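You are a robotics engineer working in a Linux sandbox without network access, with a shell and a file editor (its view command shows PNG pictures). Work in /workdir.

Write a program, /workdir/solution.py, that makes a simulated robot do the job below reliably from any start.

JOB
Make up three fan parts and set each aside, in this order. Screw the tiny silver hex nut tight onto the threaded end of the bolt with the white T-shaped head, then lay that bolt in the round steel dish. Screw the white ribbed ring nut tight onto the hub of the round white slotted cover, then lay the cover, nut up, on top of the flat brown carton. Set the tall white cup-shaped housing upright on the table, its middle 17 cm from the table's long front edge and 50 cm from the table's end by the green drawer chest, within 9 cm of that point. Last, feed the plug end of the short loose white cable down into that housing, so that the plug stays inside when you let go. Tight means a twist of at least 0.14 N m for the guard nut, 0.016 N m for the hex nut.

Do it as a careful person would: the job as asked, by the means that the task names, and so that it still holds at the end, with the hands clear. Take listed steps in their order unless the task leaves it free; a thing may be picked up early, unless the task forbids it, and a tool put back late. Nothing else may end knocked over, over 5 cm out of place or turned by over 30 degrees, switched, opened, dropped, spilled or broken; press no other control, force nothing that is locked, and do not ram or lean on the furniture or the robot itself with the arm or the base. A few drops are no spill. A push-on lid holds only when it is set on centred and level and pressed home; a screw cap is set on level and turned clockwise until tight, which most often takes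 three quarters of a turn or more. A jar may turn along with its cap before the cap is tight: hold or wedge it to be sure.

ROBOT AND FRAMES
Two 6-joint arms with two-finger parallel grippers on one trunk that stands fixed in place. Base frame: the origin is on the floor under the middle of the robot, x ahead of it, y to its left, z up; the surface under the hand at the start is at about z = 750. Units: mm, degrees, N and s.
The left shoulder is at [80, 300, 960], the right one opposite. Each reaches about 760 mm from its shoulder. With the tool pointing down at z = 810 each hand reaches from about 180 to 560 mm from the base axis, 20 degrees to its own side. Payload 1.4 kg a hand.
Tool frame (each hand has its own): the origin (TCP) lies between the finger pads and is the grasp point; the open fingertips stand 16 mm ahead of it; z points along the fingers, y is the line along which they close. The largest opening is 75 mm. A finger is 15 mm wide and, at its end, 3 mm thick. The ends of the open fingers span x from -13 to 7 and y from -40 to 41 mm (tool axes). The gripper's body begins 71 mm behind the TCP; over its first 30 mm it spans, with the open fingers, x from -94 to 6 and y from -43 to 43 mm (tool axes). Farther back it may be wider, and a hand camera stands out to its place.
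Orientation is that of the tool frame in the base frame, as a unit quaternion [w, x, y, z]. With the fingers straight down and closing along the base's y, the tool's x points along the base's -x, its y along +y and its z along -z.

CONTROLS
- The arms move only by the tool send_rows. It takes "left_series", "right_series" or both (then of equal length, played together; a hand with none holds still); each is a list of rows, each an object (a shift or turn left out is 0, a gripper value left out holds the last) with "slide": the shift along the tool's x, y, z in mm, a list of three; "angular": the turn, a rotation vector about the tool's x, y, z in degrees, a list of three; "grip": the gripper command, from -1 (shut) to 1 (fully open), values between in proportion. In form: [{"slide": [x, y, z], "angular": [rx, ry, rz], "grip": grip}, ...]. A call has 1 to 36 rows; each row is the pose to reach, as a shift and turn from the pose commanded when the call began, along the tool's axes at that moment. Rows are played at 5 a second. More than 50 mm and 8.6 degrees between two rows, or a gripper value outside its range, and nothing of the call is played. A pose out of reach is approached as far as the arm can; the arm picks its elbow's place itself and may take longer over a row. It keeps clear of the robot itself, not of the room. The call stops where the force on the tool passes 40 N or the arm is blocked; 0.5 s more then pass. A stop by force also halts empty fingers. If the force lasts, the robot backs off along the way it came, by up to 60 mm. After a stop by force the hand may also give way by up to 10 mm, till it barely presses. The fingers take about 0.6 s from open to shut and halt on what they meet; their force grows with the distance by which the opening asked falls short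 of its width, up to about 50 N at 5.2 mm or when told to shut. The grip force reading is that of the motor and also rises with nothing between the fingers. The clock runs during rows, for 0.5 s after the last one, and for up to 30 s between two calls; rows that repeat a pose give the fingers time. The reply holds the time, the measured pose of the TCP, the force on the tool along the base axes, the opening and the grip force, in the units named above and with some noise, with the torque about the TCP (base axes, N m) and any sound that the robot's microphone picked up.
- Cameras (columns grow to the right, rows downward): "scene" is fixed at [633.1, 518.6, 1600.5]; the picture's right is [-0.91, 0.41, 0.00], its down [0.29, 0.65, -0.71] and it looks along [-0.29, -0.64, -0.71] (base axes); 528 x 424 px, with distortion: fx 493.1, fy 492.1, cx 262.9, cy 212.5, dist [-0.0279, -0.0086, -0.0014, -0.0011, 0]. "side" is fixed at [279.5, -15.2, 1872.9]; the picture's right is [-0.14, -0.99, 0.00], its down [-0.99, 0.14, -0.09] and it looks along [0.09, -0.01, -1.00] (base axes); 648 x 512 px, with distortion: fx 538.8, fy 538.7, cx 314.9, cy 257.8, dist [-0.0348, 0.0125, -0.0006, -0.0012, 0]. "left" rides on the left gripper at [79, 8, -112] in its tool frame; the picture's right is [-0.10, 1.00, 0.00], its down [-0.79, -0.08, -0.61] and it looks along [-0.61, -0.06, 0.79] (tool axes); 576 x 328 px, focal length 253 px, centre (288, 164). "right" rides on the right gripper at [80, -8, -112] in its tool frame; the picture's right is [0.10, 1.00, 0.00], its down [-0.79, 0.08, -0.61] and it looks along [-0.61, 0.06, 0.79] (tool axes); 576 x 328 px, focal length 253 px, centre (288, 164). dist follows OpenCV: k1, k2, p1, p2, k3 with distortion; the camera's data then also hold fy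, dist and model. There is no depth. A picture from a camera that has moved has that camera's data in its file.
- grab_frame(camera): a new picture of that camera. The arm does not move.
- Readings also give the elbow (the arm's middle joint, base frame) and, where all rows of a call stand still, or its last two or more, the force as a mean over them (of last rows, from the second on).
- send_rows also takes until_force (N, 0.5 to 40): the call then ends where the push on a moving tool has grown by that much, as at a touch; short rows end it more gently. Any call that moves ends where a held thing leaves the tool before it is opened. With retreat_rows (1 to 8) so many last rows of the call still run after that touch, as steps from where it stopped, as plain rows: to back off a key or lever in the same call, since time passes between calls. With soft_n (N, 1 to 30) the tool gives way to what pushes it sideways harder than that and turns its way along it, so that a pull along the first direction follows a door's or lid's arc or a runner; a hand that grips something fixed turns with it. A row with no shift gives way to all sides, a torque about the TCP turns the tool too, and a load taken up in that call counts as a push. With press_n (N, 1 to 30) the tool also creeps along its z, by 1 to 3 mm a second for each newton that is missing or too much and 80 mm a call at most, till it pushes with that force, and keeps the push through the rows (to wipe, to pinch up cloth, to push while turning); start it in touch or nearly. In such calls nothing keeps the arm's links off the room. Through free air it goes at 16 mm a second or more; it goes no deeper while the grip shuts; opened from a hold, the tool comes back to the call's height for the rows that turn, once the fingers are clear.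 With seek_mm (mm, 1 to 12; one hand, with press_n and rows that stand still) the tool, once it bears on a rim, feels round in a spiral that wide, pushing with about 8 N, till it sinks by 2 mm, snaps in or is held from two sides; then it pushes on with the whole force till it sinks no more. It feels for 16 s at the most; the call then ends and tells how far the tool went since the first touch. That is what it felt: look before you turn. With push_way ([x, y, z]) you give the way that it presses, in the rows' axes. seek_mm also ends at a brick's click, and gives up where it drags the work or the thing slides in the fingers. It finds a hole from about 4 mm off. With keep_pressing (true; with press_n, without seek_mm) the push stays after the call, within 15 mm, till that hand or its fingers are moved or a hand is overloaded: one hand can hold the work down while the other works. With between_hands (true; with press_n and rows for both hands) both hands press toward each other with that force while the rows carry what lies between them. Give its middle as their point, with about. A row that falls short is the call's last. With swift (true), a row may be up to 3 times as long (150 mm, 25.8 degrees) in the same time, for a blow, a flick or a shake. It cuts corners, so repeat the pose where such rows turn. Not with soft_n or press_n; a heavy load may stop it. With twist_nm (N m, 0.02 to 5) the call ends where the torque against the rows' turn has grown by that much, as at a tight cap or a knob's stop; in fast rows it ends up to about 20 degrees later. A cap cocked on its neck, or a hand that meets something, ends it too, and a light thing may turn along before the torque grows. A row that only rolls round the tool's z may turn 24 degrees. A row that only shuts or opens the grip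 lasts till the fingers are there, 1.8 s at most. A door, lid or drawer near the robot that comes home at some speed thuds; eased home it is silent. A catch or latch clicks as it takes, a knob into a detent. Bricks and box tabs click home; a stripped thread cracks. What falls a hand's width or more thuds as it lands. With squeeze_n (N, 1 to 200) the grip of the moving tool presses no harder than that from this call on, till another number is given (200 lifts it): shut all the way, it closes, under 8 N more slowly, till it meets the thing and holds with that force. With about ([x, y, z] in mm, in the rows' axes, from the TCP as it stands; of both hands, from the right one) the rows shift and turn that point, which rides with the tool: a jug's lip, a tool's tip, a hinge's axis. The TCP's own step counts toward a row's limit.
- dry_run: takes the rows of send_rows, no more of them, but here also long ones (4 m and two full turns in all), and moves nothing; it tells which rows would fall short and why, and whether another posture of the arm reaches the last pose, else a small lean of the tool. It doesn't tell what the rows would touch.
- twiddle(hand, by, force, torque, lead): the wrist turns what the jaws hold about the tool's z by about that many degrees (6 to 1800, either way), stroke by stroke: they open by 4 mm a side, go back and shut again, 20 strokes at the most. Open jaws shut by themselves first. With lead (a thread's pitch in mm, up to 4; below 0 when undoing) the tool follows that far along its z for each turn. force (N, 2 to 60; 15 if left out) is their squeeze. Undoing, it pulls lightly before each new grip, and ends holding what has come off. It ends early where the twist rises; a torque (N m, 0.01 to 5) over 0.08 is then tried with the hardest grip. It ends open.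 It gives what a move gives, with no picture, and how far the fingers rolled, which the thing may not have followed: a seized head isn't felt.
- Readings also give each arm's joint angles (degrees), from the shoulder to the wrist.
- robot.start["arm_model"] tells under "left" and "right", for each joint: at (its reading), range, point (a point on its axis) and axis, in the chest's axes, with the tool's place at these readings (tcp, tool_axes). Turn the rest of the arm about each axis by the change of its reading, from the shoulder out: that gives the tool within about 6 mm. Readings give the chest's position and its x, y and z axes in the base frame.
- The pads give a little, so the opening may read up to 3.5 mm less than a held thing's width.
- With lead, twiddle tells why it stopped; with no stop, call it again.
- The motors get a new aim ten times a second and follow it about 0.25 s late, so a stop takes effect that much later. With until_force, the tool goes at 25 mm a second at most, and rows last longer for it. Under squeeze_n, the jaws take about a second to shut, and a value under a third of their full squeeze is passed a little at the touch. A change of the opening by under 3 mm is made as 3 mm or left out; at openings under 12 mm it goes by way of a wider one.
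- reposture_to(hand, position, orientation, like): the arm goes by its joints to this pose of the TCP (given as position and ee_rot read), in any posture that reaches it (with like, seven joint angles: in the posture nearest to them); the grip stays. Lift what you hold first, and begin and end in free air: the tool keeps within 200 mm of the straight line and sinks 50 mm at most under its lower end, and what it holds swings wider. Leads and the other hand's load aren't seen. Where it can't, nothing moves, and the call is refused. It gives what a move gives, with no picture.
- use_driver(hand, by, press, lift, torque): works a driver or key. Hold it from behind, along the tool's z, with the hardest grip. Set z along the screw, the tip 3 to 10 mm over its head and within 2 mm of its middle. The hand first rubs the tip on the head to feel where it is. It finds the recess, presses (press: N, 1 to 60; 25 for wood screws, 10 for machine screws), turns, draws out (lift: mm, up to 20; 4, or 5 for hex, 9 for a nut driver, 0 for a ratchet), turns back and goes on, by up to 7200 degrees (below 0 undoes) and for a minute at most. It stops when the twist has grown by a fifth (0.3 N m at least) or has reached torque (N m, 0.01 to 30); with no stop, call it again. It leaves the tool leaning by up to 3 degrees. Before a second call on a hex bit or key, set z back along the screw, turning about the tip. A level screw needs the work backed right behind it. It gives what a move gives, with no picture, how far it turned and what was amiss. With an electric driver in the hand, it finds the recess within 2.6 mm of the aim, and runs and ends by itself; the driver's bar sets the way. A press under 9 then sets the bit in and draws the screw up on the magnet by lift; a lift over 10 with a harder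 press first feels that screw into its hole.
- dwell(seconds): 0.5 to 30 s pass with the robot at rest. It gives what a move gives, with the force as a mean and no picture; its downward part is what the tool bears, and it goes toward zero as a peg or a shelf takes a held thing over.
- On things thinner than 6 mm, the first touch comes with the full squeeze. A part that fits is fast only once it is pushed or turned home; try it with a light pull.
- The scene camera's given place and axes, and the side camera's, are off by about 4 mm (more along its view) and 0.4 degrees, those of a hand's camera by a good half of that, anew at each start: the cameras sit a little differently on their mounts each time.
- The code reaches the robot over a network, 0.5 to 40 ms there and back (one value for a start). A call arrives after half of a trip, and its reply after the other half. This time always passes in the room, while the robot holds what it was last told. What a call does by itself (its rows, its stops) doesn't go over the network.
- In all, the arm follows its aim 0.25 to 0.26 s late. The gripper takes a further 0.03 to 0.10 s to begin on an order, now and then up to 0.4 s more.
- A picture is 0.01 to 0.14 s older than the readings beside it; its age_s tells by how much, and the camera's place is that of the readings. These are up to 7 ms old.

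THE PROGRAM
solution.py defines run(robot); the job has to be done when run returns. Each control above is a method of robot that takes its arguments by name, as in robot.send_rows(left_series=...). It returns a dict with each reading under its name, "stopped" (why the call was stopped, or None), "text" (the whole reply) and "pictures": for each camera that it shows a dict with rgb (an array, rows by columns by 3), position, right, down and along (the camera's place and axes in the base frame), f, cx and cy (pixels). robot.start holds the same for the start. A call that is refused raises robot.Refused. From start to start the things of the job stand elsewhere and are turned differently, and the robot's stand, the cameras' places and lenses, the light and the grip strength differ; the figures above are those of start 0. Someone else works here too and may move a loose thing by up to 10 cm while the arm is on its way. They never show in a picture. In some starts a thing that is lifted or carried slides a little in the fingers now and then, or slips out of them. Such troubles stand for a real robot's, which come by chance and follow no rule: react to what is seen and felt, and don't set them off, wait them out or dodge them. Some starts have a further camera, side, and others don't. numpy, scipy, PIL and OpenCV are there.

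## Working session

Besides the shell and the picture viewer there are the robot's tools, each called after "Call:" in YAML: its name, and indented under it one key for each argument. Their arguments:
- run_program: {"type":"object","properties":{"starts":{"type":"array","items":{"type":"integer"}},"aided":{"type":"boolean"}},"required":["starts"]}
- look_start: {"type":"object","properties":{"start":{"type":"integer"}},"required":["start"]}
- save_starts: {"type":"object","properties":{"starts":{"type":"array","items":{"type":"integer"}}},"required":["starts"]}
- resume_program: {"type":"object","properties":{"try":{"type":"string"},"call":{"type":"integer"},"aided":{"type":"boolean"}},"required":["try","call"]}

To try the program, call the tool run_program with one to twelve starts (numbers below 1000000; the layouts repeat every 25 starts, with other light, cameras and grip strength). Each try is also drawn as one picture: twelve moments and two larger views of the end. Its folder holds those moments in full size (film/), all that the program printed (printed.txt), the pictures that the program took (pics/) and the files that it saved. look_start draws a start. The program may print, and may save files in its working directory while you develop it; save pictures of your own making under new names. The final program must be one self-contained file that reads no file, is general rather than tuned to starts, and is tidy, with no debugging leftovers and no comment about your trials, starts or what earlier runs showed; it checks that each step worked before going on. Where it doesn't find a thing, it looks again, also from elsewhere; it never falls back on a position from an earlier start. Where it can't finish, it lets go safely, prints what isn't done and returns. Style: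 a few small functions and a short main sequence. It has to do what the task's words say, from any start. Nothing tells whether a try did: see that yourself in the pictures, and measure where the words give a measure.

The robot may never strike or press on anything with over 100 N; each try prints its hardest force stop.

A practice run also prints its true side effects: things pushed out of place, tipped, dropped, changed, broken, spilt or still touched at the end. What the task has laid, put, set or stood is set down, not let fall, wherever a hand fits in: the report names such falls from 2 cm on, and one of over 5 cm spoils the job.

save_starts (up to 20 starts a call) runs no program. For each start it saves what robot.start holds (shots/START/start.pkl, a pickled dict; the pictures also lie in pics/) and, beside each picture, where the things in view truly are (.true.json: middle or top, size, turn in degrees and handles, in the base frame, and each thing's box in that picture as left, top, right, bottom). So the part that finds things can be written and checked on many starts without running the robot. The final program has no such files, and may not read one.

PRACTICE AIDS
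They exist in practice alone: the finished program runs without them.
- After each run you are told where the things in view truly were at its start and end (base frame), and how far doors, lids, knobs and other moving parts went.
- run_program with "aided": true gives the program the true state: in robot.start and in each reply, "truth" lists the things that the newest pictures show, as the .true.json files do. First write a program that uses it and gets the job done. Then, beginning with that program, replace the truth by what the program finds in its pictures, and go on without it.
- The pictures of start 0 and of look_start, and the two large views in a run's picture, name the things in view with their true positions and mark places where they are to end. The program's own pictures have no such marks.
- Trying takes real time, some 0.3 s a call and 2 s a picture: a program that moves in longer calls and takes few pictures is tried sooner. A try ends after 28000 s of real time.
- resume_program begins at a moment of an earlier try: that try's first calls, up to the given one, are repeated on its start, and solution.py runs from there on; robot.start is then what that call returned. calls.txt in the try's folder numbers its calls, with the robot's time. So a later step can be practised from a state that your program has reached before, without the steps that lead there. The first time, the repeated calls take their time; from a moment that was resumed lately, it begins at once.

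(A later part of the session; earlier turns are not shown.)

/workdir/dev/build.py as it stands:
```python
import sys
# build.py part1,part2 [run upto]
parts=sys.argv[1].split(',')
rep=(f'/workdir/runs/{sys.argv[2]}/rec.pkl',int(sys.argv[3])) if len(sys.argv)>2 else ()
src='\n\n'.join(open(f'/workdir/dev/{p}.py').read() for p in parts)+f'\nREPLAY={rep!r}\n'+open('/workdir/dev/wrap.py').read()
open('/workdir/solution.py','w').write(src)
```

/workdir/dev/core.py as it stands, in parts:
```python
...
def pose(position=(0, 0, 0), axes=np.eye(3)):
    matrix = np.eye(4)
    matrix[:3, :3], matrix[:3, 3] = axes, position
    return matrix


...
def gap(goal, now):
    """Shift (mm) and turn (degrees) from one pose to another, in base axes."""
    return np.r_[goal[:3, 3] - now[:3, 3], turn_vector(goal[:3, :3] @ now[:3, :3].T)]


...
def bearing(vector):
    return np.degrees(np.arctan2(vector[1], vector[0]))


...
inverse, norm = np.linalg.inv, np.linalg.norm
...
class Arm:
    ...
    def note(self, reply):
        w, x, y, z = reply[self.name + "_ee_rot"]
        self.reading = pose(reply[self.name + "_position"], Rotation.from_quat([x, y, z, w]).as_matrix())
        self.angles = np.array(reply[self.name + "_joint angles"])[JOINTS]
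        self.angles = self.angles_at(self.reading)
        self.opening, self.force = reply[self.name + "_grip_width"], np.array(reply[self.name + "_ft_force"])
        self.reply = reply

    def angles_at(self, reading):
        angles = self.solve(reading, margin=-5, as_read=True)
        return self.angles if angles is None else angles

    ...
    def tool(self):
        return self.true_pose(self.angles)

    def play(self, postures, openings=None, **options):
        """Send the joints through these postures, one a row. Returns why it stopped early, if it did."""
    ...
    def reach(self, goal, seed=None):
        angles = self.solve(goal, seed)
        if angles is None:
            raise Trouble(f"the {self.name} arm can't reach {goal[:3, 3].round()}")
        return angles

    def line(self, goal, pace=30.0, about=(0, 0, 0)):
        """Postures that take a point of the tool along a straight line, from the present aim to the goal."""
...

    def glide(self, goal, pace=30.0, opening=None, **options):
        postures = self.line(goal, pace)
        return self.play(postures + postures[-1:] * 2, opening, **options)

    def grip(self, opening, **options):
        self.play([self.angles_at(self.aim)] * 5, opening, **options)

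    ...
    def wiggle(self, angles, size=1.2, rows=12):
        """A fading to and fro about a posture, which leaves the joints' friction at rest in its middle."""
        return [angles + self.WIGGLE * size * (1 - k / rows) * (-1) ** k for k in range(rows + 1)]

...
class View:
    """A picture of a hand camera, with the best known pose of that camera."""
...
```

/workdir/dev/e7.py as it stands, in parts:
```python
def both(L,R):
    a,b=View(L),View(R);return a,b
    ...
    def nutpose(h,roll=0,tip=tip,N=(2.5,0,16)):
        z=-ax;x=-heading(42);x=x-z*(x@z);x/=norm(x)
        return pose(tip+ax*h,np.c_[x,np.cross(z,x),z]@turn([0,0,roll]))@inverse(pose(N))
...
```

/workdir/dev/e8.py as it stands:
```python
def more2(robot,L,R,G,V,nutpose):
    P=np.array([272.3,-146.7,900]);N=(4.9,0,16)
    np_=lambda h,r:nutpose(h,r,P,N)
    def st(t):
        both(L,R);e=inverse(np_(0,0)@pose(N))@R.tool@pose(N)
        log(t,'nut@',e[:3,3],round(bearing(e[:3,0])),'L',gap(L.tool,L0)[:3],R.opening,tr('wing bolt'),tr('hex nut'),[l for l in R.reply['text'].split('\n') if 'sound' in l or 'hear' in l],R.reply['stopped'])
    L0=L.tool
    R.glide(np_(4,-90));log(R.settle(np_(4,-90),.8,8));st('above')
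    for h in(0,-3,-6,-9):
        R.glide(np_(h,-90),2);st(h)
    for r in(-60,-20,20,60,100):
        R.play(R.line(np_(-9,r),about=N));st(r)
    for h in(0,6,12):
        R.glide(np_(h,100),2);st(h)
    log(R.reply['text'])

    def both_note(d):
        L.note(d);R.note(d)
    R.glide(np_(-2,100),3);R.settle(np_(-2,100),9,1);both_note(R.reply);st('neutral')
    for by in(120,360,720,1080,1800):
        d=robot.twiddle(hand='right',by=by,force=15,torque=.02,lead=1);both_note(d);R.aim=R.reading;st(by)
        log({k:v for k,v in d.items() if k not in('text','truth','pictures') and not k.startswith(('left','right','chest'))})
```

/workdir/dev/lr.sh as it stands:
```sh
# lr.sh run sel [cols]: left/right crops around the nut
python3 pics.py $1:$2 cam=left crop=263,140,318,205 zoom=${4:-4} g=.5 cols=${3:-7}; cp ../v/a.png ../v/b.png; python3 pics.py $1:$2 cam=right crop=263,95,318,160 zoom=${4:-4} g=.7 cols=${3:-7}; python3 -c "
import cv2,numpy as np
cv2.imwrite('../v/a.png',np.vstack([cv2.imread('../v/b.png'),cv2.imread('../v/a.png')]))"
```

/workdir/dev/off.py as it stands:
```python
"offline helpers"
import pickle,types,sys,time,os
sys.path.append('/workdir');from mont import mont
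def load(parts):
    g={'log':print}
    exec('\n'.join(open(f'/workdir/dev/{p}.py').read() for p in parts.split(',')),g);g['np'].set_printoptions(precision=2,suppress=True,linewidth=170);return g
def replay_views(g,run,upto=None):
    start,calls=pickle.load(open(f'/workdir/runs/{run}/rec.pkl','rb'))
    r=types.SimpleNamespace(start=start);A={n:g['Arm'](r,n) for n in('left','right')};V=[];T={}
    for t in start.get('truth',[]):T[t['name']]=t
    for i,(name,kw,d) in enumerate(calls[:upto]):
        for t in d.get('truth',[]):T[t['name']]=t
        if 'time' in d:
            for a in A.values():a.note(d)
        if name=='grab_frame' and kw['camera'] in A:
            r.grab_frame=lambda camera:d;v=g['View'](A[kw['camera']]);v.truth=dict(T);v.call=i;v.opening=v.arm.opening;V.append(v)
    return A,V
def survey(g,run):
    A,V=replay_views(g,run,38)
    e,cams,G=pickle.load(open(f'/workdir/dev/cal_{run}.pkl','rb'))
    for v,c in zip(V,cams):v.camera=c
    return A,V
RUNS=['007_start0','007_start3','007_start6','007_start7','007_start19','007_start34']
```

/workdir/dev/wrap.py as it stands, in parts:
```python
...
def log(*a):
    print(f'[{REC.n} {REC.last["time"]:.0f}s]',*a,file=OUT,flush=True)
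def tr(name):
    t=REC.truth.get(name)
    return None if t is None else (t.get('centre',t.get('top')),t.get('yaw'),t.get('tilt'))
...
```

View /workdir/v/a.png

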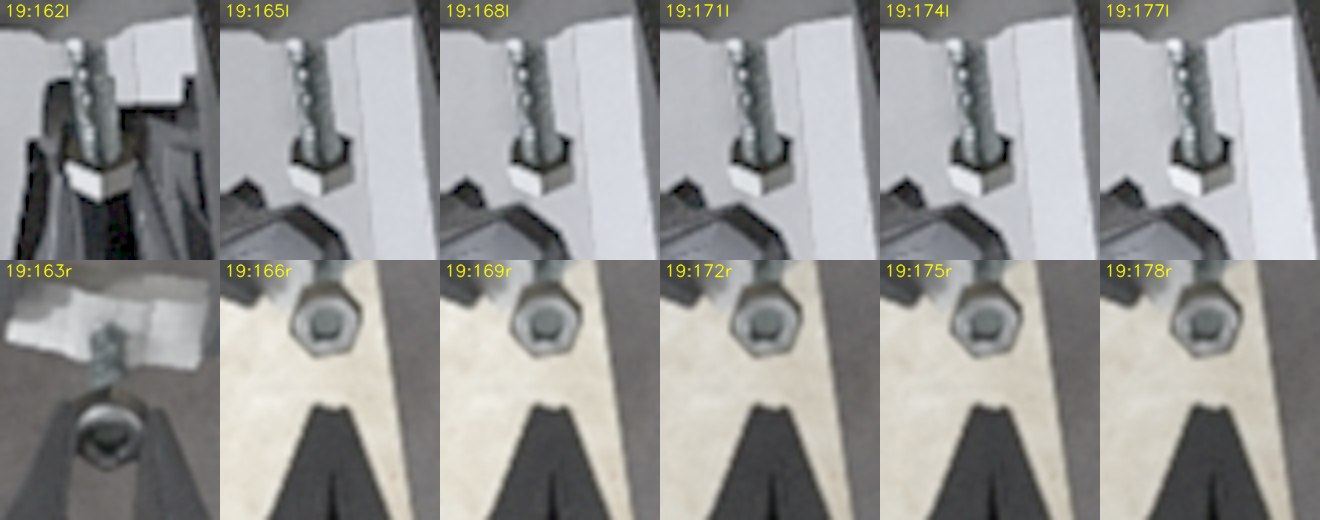

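```bash
cd /workdir/dev
python3 - <<'E'
s=open('e8.py').read()
s=s[:s.index("    for by in(120")]
s+='''
    N=(2,0,13)
    def go(h,r): return nutpose(h,r,P+gap(L.tool,L0)[:3]*0+[1,.5,0],N)
    def s2(t):
        L.note(R.reply);e=inverse(go(0,0)@pose(N))@R.tool@pose(N);n,b=tr('hex nut'),tr('wing bolt')
        log(t,e[:3,3],round(bearing(e[:3,0])),'L',gap(L.tool,L0)[:3],R.opening,R.reply['right_grip_force'],'M',round(float(np.array(R.reply['right_moment'])@R.tool[:3,2]),3),round(norm(np.subtract(n[0],b[0])),1),n[1],b[1],{k:v for k,v in R.reply.items() if k not in('text','truth','pictures','time') and not k.startswith(('left','right','chest')) and v})
    h=-1.5
    for k in range(9):
        R.grip(20)
        q=R.line(go(h,-85),about=N);R.play(q+R.wiggle(q[-1],.8,8));s2('back')
        R.grip(0,squeeze_n=15);View(R);s2('shut')
        h-=.5
        stop=R.play(R.line(go(h,95),about=N),twist_nm=.02);both(L,R);s2('turned')
'''
open('e8.py','w').write(s)
E
python3 build.py core,see,e6,e7,e8 014_start19 163
```

```text
(no output)
```

Call:
resume_program:
  try: "014_start19"
  call: 163
  aided: true

```text
start 19: the program crashed; ended at 312 s after 1 calls; force stops 0; side effects: wing bolt is still touched; picture: runs/015_start19/film.png
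truly, at the start (base frame, mm): wing bolt middle [360.0, 91.0, 755.0], turned 0.0 degrees; steel screw dish top [620.0, 50.0, 751.0], turned -90.0 degrees; front cover middle [408.0, -130.0, 765.0], turned 92.0 degrees; flat carton middle [400.0, 240.0, 775.0], turned 0.0 degrees; motor cowl middle [596.0, -172.0, 831.0], turned -150.0 degrees; table's front leaf top [360.0, 20.0, 750.0], turned -90.0 degrees; cable plug middle [468.0, -284.0, 753.0], turned -118.0 degrees; white cable middle [432.0, -376.0, 752.0]; pliers middle [351.0, 412.0, 758.0], turned 0.0 degrees; insulating tape middle [540.0, 360.0, 759.0], turned -90.0 degrees; crank wheel middle [359.0, -482.0, 785.0], turned to 0.0 degrees (shut 0.0, open 360.0); fan motor middle [363.0, -523.0, 789.0], turned -90.0 degrees; paint brush middle [610.0, 455.0, 757.0], turned 7.0 degrees; hex nut middle [360.0, -20.0, 753.0], turned -90.0 degrees; swing knob middle [667.0, -439.0, 758.0], turned -113.0 degrees; guard nut middle [440.0, 0.0, 757.0], turned -90.0 degrees
truly, at the end (base frame, mm): wing bolt middle [253.0, -142.0, 882.0], turned 28.0 degrees; steel screw dish top [620.0, 50.0, 751.0], turned -90.0 degrees; front cover middle [408.0, -130.0, 765.0], turned 92.0 degrees; flat carton middle [400.0, 240.0, 775.0], turned 0.0 degrees; motor cowl middle [596.0, -172.0, 831.0], turned -150.0 degrees; table's front leaf top [360.0, 20.0, 750.0], turned -90.0 degrees; cable plug middle [468.0, -284.0, 753.0], turned -118.0 degrees; hex nut middle [255.0, -147.0, 904.0], turned -178.0 degrees; guard nut middle [440.0, 0.0, 757.0], turned -90.0 degrees; white cable middle [432.0, -376.0, 752.0]; crank wheel middle [359.0, -482.0, 785.0], turned to 0.0 degrees (shut 0.0, open 360.0); fan motor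 middle [363.0, -523.0, 789.0], turned -90.0 degrees; steel screw dish middle [620.0, 50.0, 760.0], turned -90.0 degrees
truly, parts that move: crank wheel turns from 0 (shut) to 360 (open) degrees: 0 at the start, 0 to 0 on the way, 0 at the end
Traceback (most recent call last):
  File "solution.py", line 636, in run
    try: _main(REC)
         ~~~~~^^^^^
  File "solution.py", line 544, in run
    more(robot,L,R,G)
    ~~~~^^^^^^^^^^^^^
  File "solution.py", line 561, in more
    more2(robot,L,R,G,V,nutpose)
    ~~~~~^^^^^^^^^^^^^^^^^^^^^^^
  File "solution.py", line 593, in more2
    q=R.line(go(h,-85),about=N);R.play(q+R.wiggle(q[-1],.8,8));s2('back')
  File "solution.py", line 177, in line
    postures.append(self.reach(frame @ inverse(offset), postures[-1]))
                    ~~~~~~~~~~^^^^^^^^^^^^^^^^^^^^^^^^^^^^^^^^^^^^^^^
  File "solution.py", line 166, in reach
    raise Trouble(f"the {self.name} arm can't reach {goal[:3, 3].round()}")
<run_path>.Trouble: the right arm can't reach [ 275. -153.  912.]
```

```bash
cd /workdir/dev; d=$(ls ../runs | tail -1); sed -n '/neutral/,$p' ../runs/$d/out.txt; python3 pics.py $d:-9 cam=left crop=263,140,318,205 zoom=3 g=.5 cols=9
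```

```text
[163 294s] neutral nut@ [1.2  0.84 1.67] 100 L [-0.72  0.4   0.12] 9.9 ([253.0, -142.0, 882.0], 28.0, 16) ([256.0, -147.0, 904.0], -178.0, 15) [] None
```

View /workdir/v/a.png

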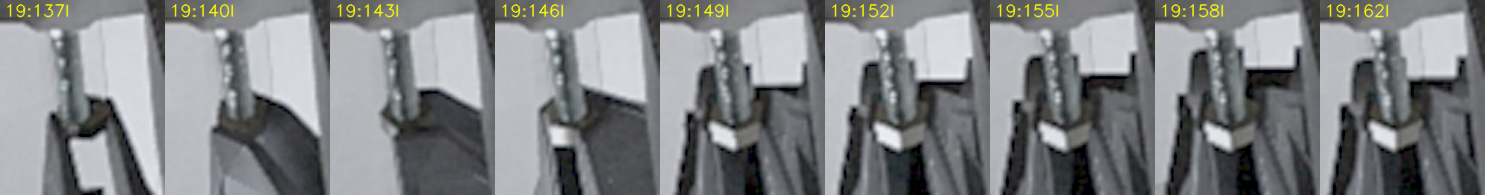

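```bash
cd /workdir/dev; python3 - <<'E'
s=open('core.py').read()
s=s.replace('''    def glide(self, goal''','''    def trace(self, frames):
        postures = [self.angles_at(self.aim)]
        for frame in frames:
            postures.append(self.reach(frame, postures[-1]))
        return postures[1:]

    def glide(self, goal''')
open('core.py','w').write(s)
s=open('e8.py').read()
s=s.replace("q=R.line(go(h,-85),about=N);","r0=r if k else 100;q=R.trace([go(h,a) for a in np.linspace(r0,-80,26)[1:]]);")
s=s.replace("stop=R.play(R.line(go(h,95),about=N),twist_nm=.02);both(L,R);s2('turned')","stop=R.play(R.trace([go(h,a) for a in np.linspace(-80,100,31)[1:]]),twist_nm=.02);both(L,R);s2('turned');r=bearing((inverse(go(0,0))@R.tool)[:3,0])")
open('e8.py','w').write(s)
E
python3 build.py core,see,e6,e7,e8 014_start19 163
```

```text
(no output)
```

Call:
resume_program:
  try: "014_start19"
  call: 163
  aided: true

```text
start 19: the program ran to its end; ended at 525 s after 63 calls; force stops 0; side effects: wing bolt is still touched; tilt nut is still touched; picture: runs/016_start19/film.png
truly, at the start (base frame, mm): wing bolt middle [360.0, 91.0, 755.0], turned 0.0 degrees; steel screw dish top [620.0, 50.0, 751.0], turned -90.0 degrees; front cover middle [408.0, -130.0, 765.0], turned 92.0 degrees; flat carton middle [400.0, 240.0, 775.0], turned 0.0 degrees; motor cowl middle [596.0, -172.0, 831.0], turned -150.0 degrees; table's front leaf top [360.0, 20.0, 750.0], turned -90.0 degrees; cable plug middle [468.0, -284.0, 753.0], turned -118.0 degrees; white cable middle [432.0, -376.0, 752.0]; pliers middle [351.0, 412.0, 758.0], turned 0.0 degrees; insulating tape middle [540.0, 360.0, 759.0], turned -90.0 degrees; crank wheel middle [359.0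, -482.0, 785.0], turned to 0.0 degrees (shut 0.0, open 360.0); fan motor middle [363.0, -523.0, 789.0], turned -90.0 degrees; paint brush middle [610.0, 455.0, 757.0], turned 7.0 degrees; hex nut middle [360.0, -20.0, 753.0], turned -90.0 degrees; swing knob middle [667.0, -439.0, 758.0], turned -113.0 degrees; guard nut middle [440.0, 0.0, 757.0], turned -90.0 degrees
truly, at the end (base frame, mm): wing bolt middle [254.0, -139.0, 880.0], turned 28.0 degrees; steel screw dish top [620.0, 50.0, 751.0], turned -90.0 degrees; front cover middle [408.0, -130.0, 765.0], turned 92.0 degrees; flat carton middle [400.0, 240.0, 775.0], turned 0.0 degrees; motor cowl middle [596.0, -172.0, 831.0], turned -150.0 degrees; table's front leaf top [360.0, 20.0, 750.0], turned -90.0 degrees; cable plug middle [468.0, -284.0, 753.0], turned -118.0 degrees; hex nut middle [256.0, -144.0, 897.0], turned 3.0 degrees; guard nut middle [440.0, 0.0, 757.0], turned -90.0 degrees; white cable middle [432.0, -376.0, 752.0]; crank wheel middle [359.0, -482.0, 785.0], turned to 0.0 degrees (shut 0.0, open 360.0); steel screw dish middle [620.0, 50.0, 760.0], turned -90.0 degrees; fan motor middle [363.0, -523.0, 789.0], turned -90.0 degrees; yellow motor lead middle [328.0, -553.0, 758.0]; white motor lead middle [330.0, -554.0, 762.0]; red motor lead middle [338.0, -556.0, 758.0]
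truly, parts that move: crank wheel turns from 0 (shut) to 360 (open) degrees: 0 at the start, 0 to 0 on the way, 0 at the end
```

```bash
cd /workdir/dev; d=$(ls ../runs | tail -1); sed -n '/neutral/,$p' ../runs/$d/out.txt; python3 pics.py $d:-9 cam=left crop=263,140,318,205 zoom=3 g=.5 cols=9
```

```text
[163 294s] neutral nut@ [1.2  0.84 1.67] 100 L [-0.72  0.4   0.12] 9.9 ([253.0, -142.0, 882.0], 28.0, 16) ([256.0, -147.0, 904.0], -178.0, 15) [] None
[165 319s] back [1.02 0.15 2.22] -80 L [-0.51  0.62  0.05] 19.7 0.0 M -0.015 23.0 -163.0 28.0 {}
[167 321s] shut [1.68 1.45 2.29] -80 L [-0.11  0.97 -0.07] 10.2 18.5 M -0.032 22.9 -176.0 28.0 {}
[170 334s] turned [1.13 0.45 2.42] 99 L [0.04 1.11 0.08] 10.2 18.3 M -0.046 22.8 5.0 28.0 {}
[172 343s] back [ 0.21 -0.91  1.86] -80 L [-0.04  1.11  0.17] 20.1 0.0 M -0.011 22.8 8.0 28.0 {}
[174 345s] shut [ 1.38 -1.03  1.91] -80 L [0.33 1.32 0.1 ] 10.2 22.0 M 0.013 22.8 4.0 28.0 {}
[177 356s] turned [0.38 2.93 2.86] 100 L [ 0.11  1.43 -0.46] 10.2 21.8 M -0.026 21.1 -176.0 28.0 {}
[179 366s] back [ 0.55 -0.32  3.03] -80 L [ 0.    1.43 -0.37] 20.4 0.0 M 0.018 22.0 -175.0 28.0 {}
[181 368s] shut [1.32 0.06 3.06] -80 L [ 0.3   1.52 -0.37] 10.2 20.8 M -0.013 22.0 -176.0 28.0 {}
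[184 380s] turned [0.14 1.89 3.18] 99 L [ 0.18  1.67 -0.41] 10.2 21.1 M -0.051 21.1 4.0 28.0 {}
[186 389s] back [ 0.41 -0.78  3.02] -80 L [-0.42  1.32 -0.2 ] 20.4 0.1 M 0.022 20.8 6.0 28.0 {}
[188 391s] shut [ 1.59 -0.79  3.52] -80 L [ 0.17  1.59 -0.21] 10.2 21.2 M 0.009 21.1 4.0 28.0 {}
[191 403s] turned [-0.11  2.49  3.73] 99 L [ 0.17  1.69 -0.3 ] 10.2 21.6 M -0.086 20.8 -175.0 28.0 {}
[193 412s] back [-1.4  -0.5   4.17] -80 L [ 0.07  1.61 -0.28] 20.4 0.0 M 0.023 21.1 -175.0 28.0 {}
[195 415s] shut [0.73 0.02 4.1 ] -80 L [ 0.57  1.85 -0.32] 10.2 21.2 M -0.005 20.7 -178.0 28.0 {}
[198 428s] turned [0.79 1.47 4.32] 100 L [-0.18  1.65 -0.63] 10.2 21.0 M -0.046 20.7 3.0 28.0 {}
[200 437s] back [-0.15  0.16  4.73] -80 L [-0.28  1.65 -0.72] 20.1 0.0 M -0.025 20.7 3.0 28.0 {}
[202 440s] shut [1.1  0.44 4.7 ] -80 L [ 0.21  1.84 -0.71] 10.2 19.9 M 0.0 20.8 2.0 28.0 {}
[205 452s] turned [-0.28  2.3   5.01] 99 L [ 0.42  2.11 -1.3 ] 10.2 20.0 M -0.056 19.7 -177.0 28.0 {}
[207 461s] back [-0.35 -0.48  4.04] -80 L [ 0.14  1.9  -1.22] 20.4 0.1 M -0.024 19.9 -176.0 28.0 {}
[209 464s] shut [ 0.65 -0.09  4.23] -80 L [ 0.52  2.11 -1.21] 10.2 19.8 M 0.001 19.7 -177.0 28.0 {}
[212 477s] turned [-0.08  2.68  5.27] 100 L [ 0.08  2.14 -1.93] 10.2 20.6 M -0.052 19.9 3.0 28.0 {}
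[214 486s] back [0.26 0.05 5.58] -80 L [-0.15  1.89 -1.71] 20.1 0.1 M -0.033 19.7 5.0 28.0 {}
[216 488s] shut [ 1.24 -0.14  5.39] -80 L [ 0.06  1.96 -1.73] 10.2 22.0 M 0.013 19.9 3.0 28.0 {}
[219 501s] turned [-0.14  2.33  6.12] 99 L [ 0.06  2.15 -2.11] 10.2 22.2 M -0.058 18.8 -176.0 28.0 {}
[221 510s] back [-0.35  0.24  5.67] -80 L [-0.21  2.13 -2.23] 20.1 0.2 M 0.034 18.8 -166.0 28.0 {}
[223 512s] shut [0.94 0.78 5.84] -80 L [ 0.18  2.36 -2.2 ] 10.2 18.3 M -0.005 18.9 -178.0 28.0 {}
[226 525s] turned [0.23 1.21 5.95] 100 L [-0.11  2.23 -2.13] 10.2 18.2 M -0.089 17.8 3.0 28.0 {}
```

View /workdir/v/a.png

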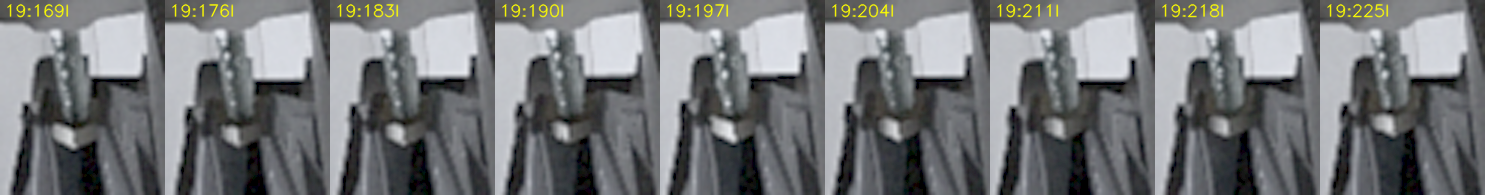

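```bash
cd /workdir/dev
cat >> e8.py <<'E'
    for k in range(24):
        q=R.trace([go(h,a) for a in np.linspace(r,-80,10)[1:]]);R.grip(25);R.play(q+q[-1:]*2,swift=True);s2('back')
        R.grip(0,squeeze_n=15)
        h-=.5
        stop=R.play(R.trace([go(h,a) for a in np.linspace(-80,100,23)[1:]]),twist_nm=.02);s2('turned');r=bearing((inverse(go(0,0))@R.tool)[:3,0])
        if stop or k%4==3:both(L,R)
        if stop:log(R.reply['text'][:300]);break
E
python3 build.py core,see,e6,e7,e8 016_start19 226
```

```text
(no output)
```

Call:
resume_program:
  try: "016_start19"
  call: 226
  aided: true

```text
start 19: the program ran to its end; ended at 553 s after 6 calls; force stops 0; side effects: wing bolt is still touched; tilt nut is still touched; picture: runs/017_start19/film.png
truly, at the start (base frame, mm): wing bolt middle [360.0, 91.0, 755.0], turned 0.0 degrees; steel screw dish top [620.0, 50.0, 751.0], turned -90.0 degrees; front cover middle [408.0, -130.0, 765.0], turned 92.0 degrees; flat carton middle [400.0, 240.0, 775.0], turned 0.0 degrees; motor cowl middle [596.0, -172.0, 831.0], turned -150.0 degrees; table's front leaf top [360.0, 20.0, 750.0], turned -90.0 degrees; cable plug middle [468.0, -284.0, 753.0], turned -118.0 degrees; white cable middle [432.0, -376.0, 752.0]; pliers middle [351.0, 412.0, 758.0], turned 0.0 degrees; insulating tape middle [540.0, 360.0, 759.0], turned -90.0 degrees; crank wheel middle [359.0, -482.0, 785.0], turned to 0.0 degrees (shut 0.0, open 360.0); fan motor middle [363.0, -523.0, 789.0], turned -90.0 degrees; paint brush middle [610.0, 455.0, 757.0], turned 7.0 degrees; hex nut middle [360.0, -20.0, 753.0], turned -90.0 degrees; swing knob middle [667.0, -439.0, 758.0], turned -113.0 degrees; guard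 nut middle [440.0, 0.0, 757.0], turned -90.0 degrees
truly, at the end (base frame, mm): wing bolt middle [253.0, -139.0, 879.0], turned 27.0 degrees; steel screw dish top [620.0, 50.0, 751.0], turned -90.0 degrees; front cover middle [408.0, -130.0, 765.0], turned 92.0 degrees; flat carton middle [400.0, 240.0, 775.0], turned 0.0 degrees; motor cowl middle [596.0, -172.0, 831.0], turned -150.0 degrees; table's front leaf top [360.0, 20.0, 750.0], turned -90.0 degrees; cable plug middle [468.0, -284.0, 753.0], turned -118.0 degrees; hex nut middle [255.0, -144.0, 896.0], turned -7.0 degrees; guard nut middle [440.0, 0.0, 757.0], turned -90.0 degrees; white cable middle [432.0, -376.0, 752.0]; crank wheel middle [359.0, -482.0, 785.0], turned to 0.0 degrees (shut 0.0, open 360.0); fan motor middle [363.0, -523.0, 789.0], turned -90.0 degrees; steel screw dish middle [620.0, 50.0, 760.0], turned -90.0 degrees; yellow motor lead middle [328.0, -553.0, 758.0]; white motor lead middle [330.0, -554.0, 762.0]; red motor lead middle [338.0, -556.0, 758.0]
truly, parts that move: crank wheel turns from 0 (shut) to 360 (open) degrees: 0 at the start, 0 to 0 on the way, 0 at the end
```

```bash
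cd /workdir/dev; d=$(ls ../runs | tail -1); sed -n '/^.226/,$p' ../runs/$d/out.txt | cut -c1-200; sh lr.sh $d -4
```

```text
[226 525s] turned [0.23 1.21 5.95] 100 L [-0.11  2.23 -2.13] 10.2 18.2 M -0.089 17.8 3.0 28.0 {}
[228 548s] back [-3.   -0.    7.04] -80 L [-0.77  2.13 -2.63] 25.5 0.1 M 0.043 18.8 32.0 27.0 {}
[230 553s] turned [2.26 1.34 7.33] -40 L [-0.44  2.58 -3.11] 11.6 20.5 M 0.035 17.8 -7.0 27.0 {'stopped': 'stopped in row 7 (right hand): the torque grew by the amount asked; the commanded pose is now
[232 553s] time: 553.2
left_position: [261.7, -117.9, 853.7]
left_ee_rot: [0.508, 0.428, 0.678, -0.315]
left_ft_force: [0.5, 0.1, 0.5]
left_moment: [-0.05, 0.01, 0.02]
left_grip_width: 31.6
left_grip_force: 58.5
left_joint angles: [64.4, 27.5, 0.0, 141.8, -62.6, 90.4, -0.3]
left_elbow: [121.1, 172.0, 1193.9]
r
```

View /workdir/v/a.png

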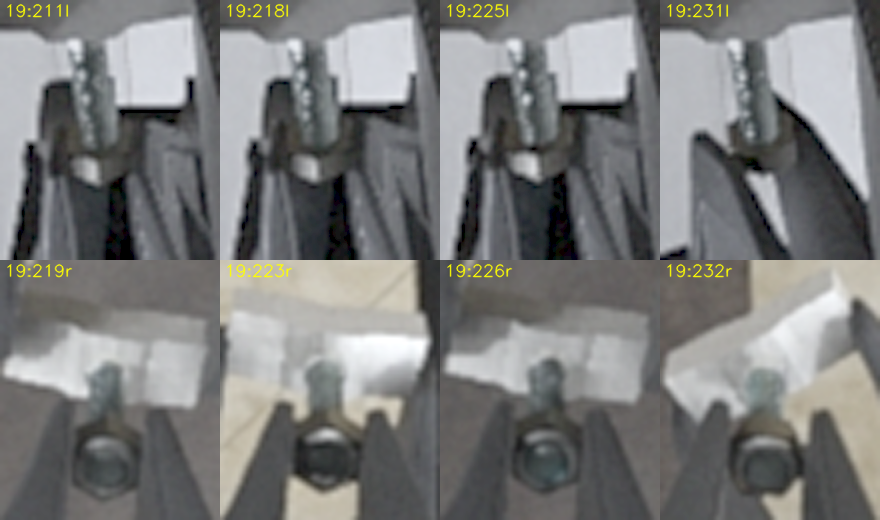

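```bash
cd /workdir/dev; cat >> e8.py <<'E'
    R.grip(25);q=R.trace([go(h,a) for a in np.linspace(r,-70,6)[1:]]);R.play(q+R.wiggle(q[-1],.8,8));s2('back')
    R.grip(0,squeeze_n=200);s2('shut')
    for a in list(range(-65,-19,5))+list(range(-10,101,10)):
        R.play(R.trace([go(h,b) for b in (a-4,a,a,a)]));s2(a);log('      ',np.array(R.reply['left_moment'])@R.tool[:3,2],round(bearing((inverse(L0)@L.tool)[1:3,1]),2))
    both(L,R)
E
python3 build.py core,see,e6,e7,e8 017_start19 232
```

```text
(no output)
```

Call:
resume_program:
  try: "017_start19"
  call: 232
  aided: true

```text
start 19: the program ran to its end; ended at 608 s after 27 calls; force stops 0; side effects: wing bolt is still touched; tilt nut is still touched; picture: runs/018_start19/film.png
truly, at the start (base frame, mm): wing bolt middle [360.0, 91.0, 755.0], turned 0.0 degrees; steel screw dish top [620.0, 50.0, 751.0], turned -90.0 degrees; front cover middle [408.0, -130.0, 765.0], turned 92.0 degrees; flat carton middle [400.0, 240.0, 775.0], turned 0.0 degrees; motor cowl middle [596.0, -172.0, 831.0], turned -150.0 degrees; table's front leaf top [360.0, 20.0, 750.0], turned -90.0 degrees; cable plug middle [468.0, -284.0, 753.0], turned -118.0 degrees; white cable middle [432.0, -376.0, 752.0]; pliers middle [351.0, 412.0, 758.0], turned 0.0 degrees; insulating tape middle [540.0, 360.0, 759.0], turned -90.0 degrees; crank wheel middle [359.0, -482.0, 785.0], turned to 0.0 degrees (shut 0.0, open 360.0); fan motor middle [363.0, -523.0, 789.0], turned -90.0 degrees; paint brush middle [610.0, 455.0, 757.0], turned 7.0 degrees; hex nut middle [360.0, -20.0, 753.0], turned -90.0 degrees; swing knob middle [667.0, -439.0, 758.0], turned -113.0 degrees; guard nut middle [440.0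, 0.0, 757.0], turned -90.0 degrees
truly, at the end (base frame, mm): wing bolt middle [253.0, -139.0, 878.0], turned 27.0 degrees; steel screw dish top [620.0, 50.0, 751.0], turned -90.0 degrees; front cover middle [408.0, -130.0, 765.0], turned 92.0 degrees; flat carton middle [400.0, 240.0, 775.0], turned 0.0 degrees; motor cowl middle [596.0, -172.0, 831.0], turned -150.0 degrees; table's front leaf top [360.0, 20.0, 750.0], turned -90.0 degrees; cable plug middle [468.0, -284.0, 753.0], turned -118.0 degrees; hex nut middle [255.0, -144.0, 895.0], turned -177.0 degrees; guard nut middle [440.0, 0.0, 757.0], turned -90.0 degrees; white cable middle [432.0, -376.0, 752.0]; crank wheel middle [359.0, -482.0, 785.0], turned to 0.0 degrees (shut 0.0, open 360.0); steel screw dish middle [620.0, 50.0, 760.0], turned -90.0 degrees; fan motor middle [363.0, -523.0, 789.0], turned -90.0 degrees; yellow motor lead middle [328.0, -553.0, 758.0]; white motor lead middle [330.0, -554.0, 762.0]; blue motor lead middle [330.0, -559.0, 754.0]
truly, parts that move: crank wheel turns from 0 (shut) to 360 (open) degrees: 0 at the start, 0 to 0 on the way, 0 at the end
```

```bash
cd /workdir/dev; d=$(ls ../runs | tail -1); sed -n '/^.234/,$p' ../runs/$d/out.txt | cut -c1-200 | sed -E 's/^\[[0-9]+ [0-9]+s\]  +(-?[0-9.]{5})[0-9]*/ @\1/' | tr '\n' '~' | sed 's/~ @/ @/g' | tr '~' '\n'
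```

```text
[234 576s] back [ 0.72 -0.37  5.5 ] -70 L [-0.71  2.66 -3.51] 25.5 0.0 M -0.026 17.8 -7.0 27.0 {}
[235 578s] shut [1.65 0.15 5.58] -70 L [-0.22  2.94 -3.51] 9.5 59.5 M -0.013 18.0 -7.0 27.0 {}
[236 579s] -65 [2.18 0.38 5.67] -66 L [-0.5   2.94 -3.61] 9.5 58.8 M -0.038 18.8 -11.0 27.0 {} @0.025 -0.24
[237 581s] -60 [2.42 0.26 5.47] -61 L [-0.7   2.75 -3.62] 9.5 59.2 M -0.08 18.8 -16.0 27.0 {} @0.079 -0.14
[238 582s] -55 [2.49 0.57 5.3 ] -56 L [-0.8   2.75 -3.52] 9.5 58.9 M -0.055 18.8 -21.0 27.0 {} @0.011 -0.14
[239 583s] -50 [2.55 0.66 5.22] -51 L [-0.8   2.65 -3.53] 9.5 58.7 M -0.07 17.8 -26.0 27.0 {} @0.040 -0.14
[240 585s] -45 [2.54 0.7  5.92] -46 L [-0.87  2.9  -4.13] 9.5 58.8 M -0.084 18.0 -31.0 27.0 {} @0.006 -0.13
[241 586s] -40 [2.87 0.75 5.97] -41 L [-0.97  2.8  -4.13] 9.5 58.8 M -0.084 18.0 -36.0 27.0 {} @0.026 -0.13
[242 587s] -35 [2.88 0.98 5.89] -36 L [-0.97  2.8  -4.04] 9.5 59.1 M -0.083 18.0 -41.0 27.0 {} @0.018 -0.13
[243 589s] -30 [2.46 1.04 6.02] -31 L [-0.87  2.8  -4.13] 9.5 59.5 M -0.059 18.0 -46.0 27.0 {} @0.016 -0.13
[244 590s] -25 [2.66 1.24 5.82] -26 L [-0.97  2.7  -3.95] 9.5 59.0 M -0.092 18.9 -51.0 27.0 {} @0.038 -0.13
[245 591s] -20 [2.69 1.23 5.67] -21 L [-0.97  2.7  -3.95] 9.5 59.2 M -0.083 18.9 -57.0 27.0 {} @0.026 -0.13
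[246 593s] -10 [2.73 1.98 5.24] -11 L [-0.91  2.45 -3.35] 9.5 58.3 M -0.059 17.7 -67.0 27.0 {} @0.033 -0.14
[247 594s] 0 [2.32 1.76 4.86] -1 L [-0.84  2.28 -2.93] 9.5 59.3 M -0.072 17.7 -78.0 27.0 {} @0.023 -0.24
[248 595s] 10 [2.49 2.14 4.82] 9 L [-0.84  2.28 -2.93] 9.5 59.1 M -0.028 17.6 -88.0 27.0 {} @0.021 -0.24
[249 597s] 20 [1.77 2.38 4.81] 19 L [-0.64  2.38 -3.03] 9.5 59.0 M -0.038 17.6 -99.0 27.0 {} @0.033 -0.25
[250 598s] 30 [1.29 2.42 4.57] 29 L [-0.17  2.52 -2.7 ] 9.5 59.0 M -0.066 18.9 -108.0 27.0 {} @-0.005 -0.35
[251 599s] 40 [0.84 2.56 5.13] 39 L [ 0.04  2.77 -3.01] 9.5 59.1 M -0.037 17.8 -119.0 27.0 {} @-0.038 -0.47
[252 601s] 50 [0.67 2.48 5.62] 49 L [-0.13  2.83 -3.52] 9.5 58.8 M -0.074 18.9 -128.0 27.0 {} @-0.040 -0.5
[253 602s] 60 [0.69 2.74 6.28] 59 L [-0.18  3.17 -4.04] 9.5 58.8 M -0.024 17.7 -138.0 27.0 {} @-0.040 -0.43
[254 603s] 70 [0.78 2.93 6.37] 69 L [-0.28  3.17 -4.04] 9.5 59.2 M -0.067 17.6 -148.0 27.0 {} @-0.045 -0.43
[255 605s] 80 [0.53 2.93 6.45] 79 L [-0.2   3.09 -3.93] 9.5 59.2 M -0.058 17.7 -157.0 27.0 {} @-0.035 -0.4
[256 606s] 90 [0.71 3.16 6.19] 89 L [-0.3   3.09 -3.83] 9.5 59.0 M -0.054 17.8 -167.0 27.0 {} @-0.000 -0.39
[257 607s] 100 [0.77 2.85 6.27] 99 L [-0.3   3.09 -3.83] 9.5 58.9 M -0.022 17.8 -177.0 27.0 {} @0.010 -0.39
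```

```bash
cd /workdir/dev; python3 - <<'E'
import pickle
s,c=pickle.load(open('../runs/018_start19/rec.pkl','rb'))
keys=set()
for i,(n,k,d) in enumerate(c):
    keys|=set(d)
    for l in d['text'].split('\n'):
        if not l.startswith(('left','right','chest','time')) and n!='grab_frame':print(i+1,l[:250])
print(keys)
E
cat >> e8.py <<'E'
    r=100;h-=.5
    for k in range(20):
        R.grip(25);q=R.trace([go(h,a) for a in np.linspace(r,-80,23)[1:]]);R.play(q+R.wiggle(q[-1],.8,4))
        R.grip(0,squeeze_n=15);s2('shut')
        h-=.5
        stop=R.play(R.trace([go(h,a) for a in np.linspace(-80,100,23)[1:]]),twist_nm=.02);s2('turned');r=bearing((inverse(go(0,0))@R.tool)[:3,0])
        if stop or k%4==3:both(L,R)
        if stop and k>1 and last:break
        last=stop
E
python3 build.py core,see,e6,e7,e8 018_start19 259
```

```text
230 stopped in row 7 (right hand): the torque grew by the amount asked; the commanded pose is now the measured one
{'left_grip_force', 'left_ft_force', 'left_grip_width', 'truth', 'chest position', 'taken', 'left_mean force', 'chest axes', 'right_ee_rot', 'time', 'right_joint angles', "right joints allow a turn about the tool's z of", 'right_mean force', 'right_elbow', 'left_elbow', 'left_joint angles', 'right_grip_width', 'stopped in row 7 (right hand)', 'left_moment', 'left_ee_rot', 'right_moment', 'right_ft_force', 'left_position', "left joints allow a turn about the tool's z of", 'pictures', 'right_position', 'stopped', 'right_grip_force', 'text'}
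```

Call:
resume_program:
  try: "018_start19"
  call: 259
  aided: true

```text
start 19: the program ran to its end; ended at 668 s after 16 calls; force stops 0; side effects: wing bolt is still touched; tilt nut is still touched; picture: runs/019_start19/film.png
truly, at the start (base frame, mm): wing bolt middle [360.0, 91.0, 755.0], turned 0.0 degrees; steel screw dish top [620.0, 50.0, 751.0], turned -90.0 degrees; front cover middle [408.0, -130.0, 765.0], turned 92.0 degrees; flat carton middle [400.0, 240.0, 775.0], turned 0.0 degrees; motor cowl middle [596.0, -172.0, 831.0], turned -150.0 degrees; table's front leaf top [360.0, 20.0, 750.0], turned -90.0 degrees; cable plug middle [468.0, -284.0, 753.0], turned -118.0 degrees; white cable middle [432.0, -376.0, 752.0]; pliers middle [351.0, 412.0, 758.0], turned 0.0 degrees; insulating tape middle [540.0, 360.0, 759.0], turned -90.0 degrees; crank wheel middle [359.0, -482.0, 785.0], turned to 0.0 degrees (shut 0.0, open 360.0); fan motor middle [363.0, -523.0, 789.0], turned -90.0 degrees; paint brush middle [610.0, 455.0, 757.0], turned 7.0 degrees; hex nut middle [360.0, -20.0, 753.0], turned -90.0 degrees; swing knob middle [667.0, -439.0, 758.0], turned -113.0 degrees; guard nut middle [440.0, 0.0, 757.0], turned -90.0 degrees
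truly, at the end (base frame, mm): wing bolt middle [253.0, -138.0, 876.0], turned 27.0 degrees; steel screw dish top [620.0, 50.0, 751.0], turned -90.0 degrees; front cover middle [408.0, -130.0, 765.0], turned 92.0 degrees; flat carton middle [400.0, 240.0, 775.0], turned 0.0 degrees; motor cowl middle [596.0, -172.0, 831.0], turned -150.0 degrees; table's front leaf top [360.0, 20.0, 750.0], turned -90.0 degrees; cable plug middle [468.0, -284.0, 753.0], turned -118.0 degrees; hex nut middle [255.0, -143.0, 892.0], turned -44.0 degrees; guard nut middle [440.0, 0.0, 757.0], turned -90.0 degrees; white cable middle [432.0, -376.0, 752.0]; crank wheel middle [359.0, -482.0, 785.0], turned to 0.0 degrees (shut 0.0, open 360.0); fan motor middle [363.0, -523.0, 789.0], turned -90.0 degrees; steel screw dish middle [620.0, 50.0, 760.0], turned -90.0 degrees; yellow motor lead middle [328.0, -553.0, 758.0]; white motor lead middle [330.0, -554.0, 762.0]; red motor lead middle [338.0, -556.0, 758.0]
truly, parts that move: crank wheel turns from 0 (shut) to 360 (open) degrees: 0 at the start, 0 to 0 on the way, 0 at the end
```

```bash
cd /workdir/dev; d=$(ls ../runs | tail -1); sed -n '/^.262/,$p' ../runs/$d/out.txt | cut -c1-150 ; sh lr.sh $d -5
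```

```text
[262 634s] shut [ 0.93 -0.2   5.68] -80 L [ 0.28  3.09 -3.92] 9.9 29.1 M 0.014 17.6 -177.0 28.0 {}
[263 643s] turned [0.33 2.56 7.14] 99 L [-0.42  3.37 -4.79] 9.9 28.9 M -0.075 17.0 3.0 27.0 {}
[266 653s] shut [ 1.49 -0.41  7.21] -80 L [-0.42  3.37 -4.79] 9.9 28.9 M 0.032 17.0 3.0 27.0 {}
[267 657s] turned [2.85 1.51 7.63] -31 L [-1.19  3.18 -5.27] 9.9 29.7 M -0.027 16.6 -45.0 27.0 {'stopped': 'stopped in row 7 (right hand): the torque 
[272 667s] shut [ 1.01 -1.25  7.5 ] -79 L [ 0.1   3.85 -5.54] 10.9 23.6 M -0.001 17.6 -44.0 27.0 {}
[273 668s] turned [ 1.97 -0.78  8.3 ] -77 L [-0.15  3.89 -6.07] 10.9 25.0 M -0.02 16.9 -44.0 27.0 {'stopped': 'stopped in row 2 (right hand): the torq
```

View /workdir/v/a.png

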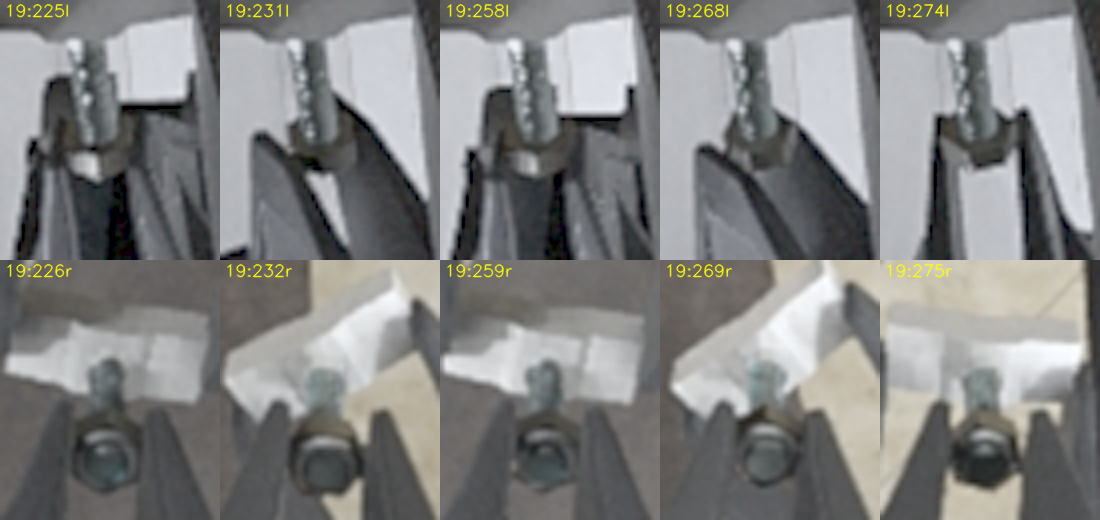

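```bash
cd /workdir/dev; cat >> e8.py <<'E'
    R.grip(25);q=R.trace([go(h,a) for a in np.linspace(r,-93,4)[1:]]);R.play(q+R.wiggle(q[-1],.8,8));s2('back')
    R.grip(0,squeeze_n=200);s2('shut')
    for a in list(range(-89,-48,4))+list(range(-40,61,10)):
        R.play(R.trace([go(h,b) for b in (a-3,a,a,a)]));s2(a);log('      ',round(np.array(R.reply['left_moment'])@R.tool[:3,2],3),round(bearing((inverse(L0)@L.tool)[1:3,1]),2))
    both(L,R)
E
python3 build.py core,see,e6,e7,e8 019_start19 275
```

```text
(no output)
```

Call:
resume_program:
  try: "019_start19"
  call: 275
  aided: true

```text
start 19: the program ran to its end; ended at 721 s after 27 calls; force stops 0; side effects: wing bolt is still touched; tilt nut is still touched; picture: runs/020_start19/film.png
truly, at the start (base frame, mm): wing bolt middle [360.0, 91.0, 755.0], turned 0.0 degrees; steel screw dish top [620.0, 50.0, 751.0], turned -90.0 degrees; front cover middle [408.0, -130.0, 765.0], turned 92.0 degrees; flat carton middle [400.0, 240.0, 775.0], turned 0.0 degrees; motor cowl middle [596.0, -172.0, 831.0], turned -150.0 degrees; table's front leaf top [360.0, 20.0, 750.0], turned -90.0 degrees; cable plug middle [468.0, -284.0, 753.0], turned -118.0 degrees; white cable middle [432.0, -376.0, 752.0]; pliers middle [351.0, 412.0, 758.0], turned 0.0 degrees; insulating tape middle [540.0, 360.0, 759.0], turned -90.0 degrees; crank wheel middle [359.0, -482.0, 785.0], turned to 0.0 degrees (shut 0.0, open 360.0); fan motor middle [363.0, -523.0, 789.0], turned -90.0 degrees; paint brush middle [610.0, 455.0, 757.0], turned 7.0 degrees; hex nut middle [360.0, -20.0, 753.0], turned -90.0 degrees; swing knob middle [667.0, -439.0, 758.0], turned -113.0 degrees; guard nut middle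 [440.0, 0.0, 757.0], turned -90.0 degrees
truly, at the end (base frame, mm): wing bolt middle [250.0, -139.0, 874.0], turned 26.0 degrees; steel screw dish top [620.0, 50.0, 751.0], turned -90.0 degrees; front cover middle [408.0, -130.0, 765.0], turned 92.0 degrees; flat carton middle [400.0, 240.0, 775.0], turned 0.0 degrees; motor cowl middle [596.0, -172.0, 831.0], turned -150.0 degrees; table's front leaf top [360.0, 20.0, 750.0], turned -90.0 degrees; cable plug middle [468.0, -284.0, 753.0], turned -118.0 degrees; hex nut middle [252.0, -144.0, 891.0], turned -46.0 degrees; guard nut middle [440.0, 0.0, 757.0], turned -90.0 degrees; white cable middle [432.0, -376.0, 752.0]; crank wheel middle [359.0, -482.0, 785.0], turned to 0.0 degrees (shut 0.0, open 360.0); fan motor middle [363.0, -523.0, 789.0], turned -90.0 degrees; steel screw dish middle [620.0, 50.0, 760.0], turned -90.0 degrees; yellow motor lead middle [328.0, -553.0, 758.0]; white motor lead middle [330.0, -554.0, 762.0]; blue motor lead middle [330.0, -559.0, 754.0]
truly, parts that move: crank wheel turns from 0 (shut) to 360 (open) degrees: 0 at the start, 0 to 0 on the way, 0 at the end
```

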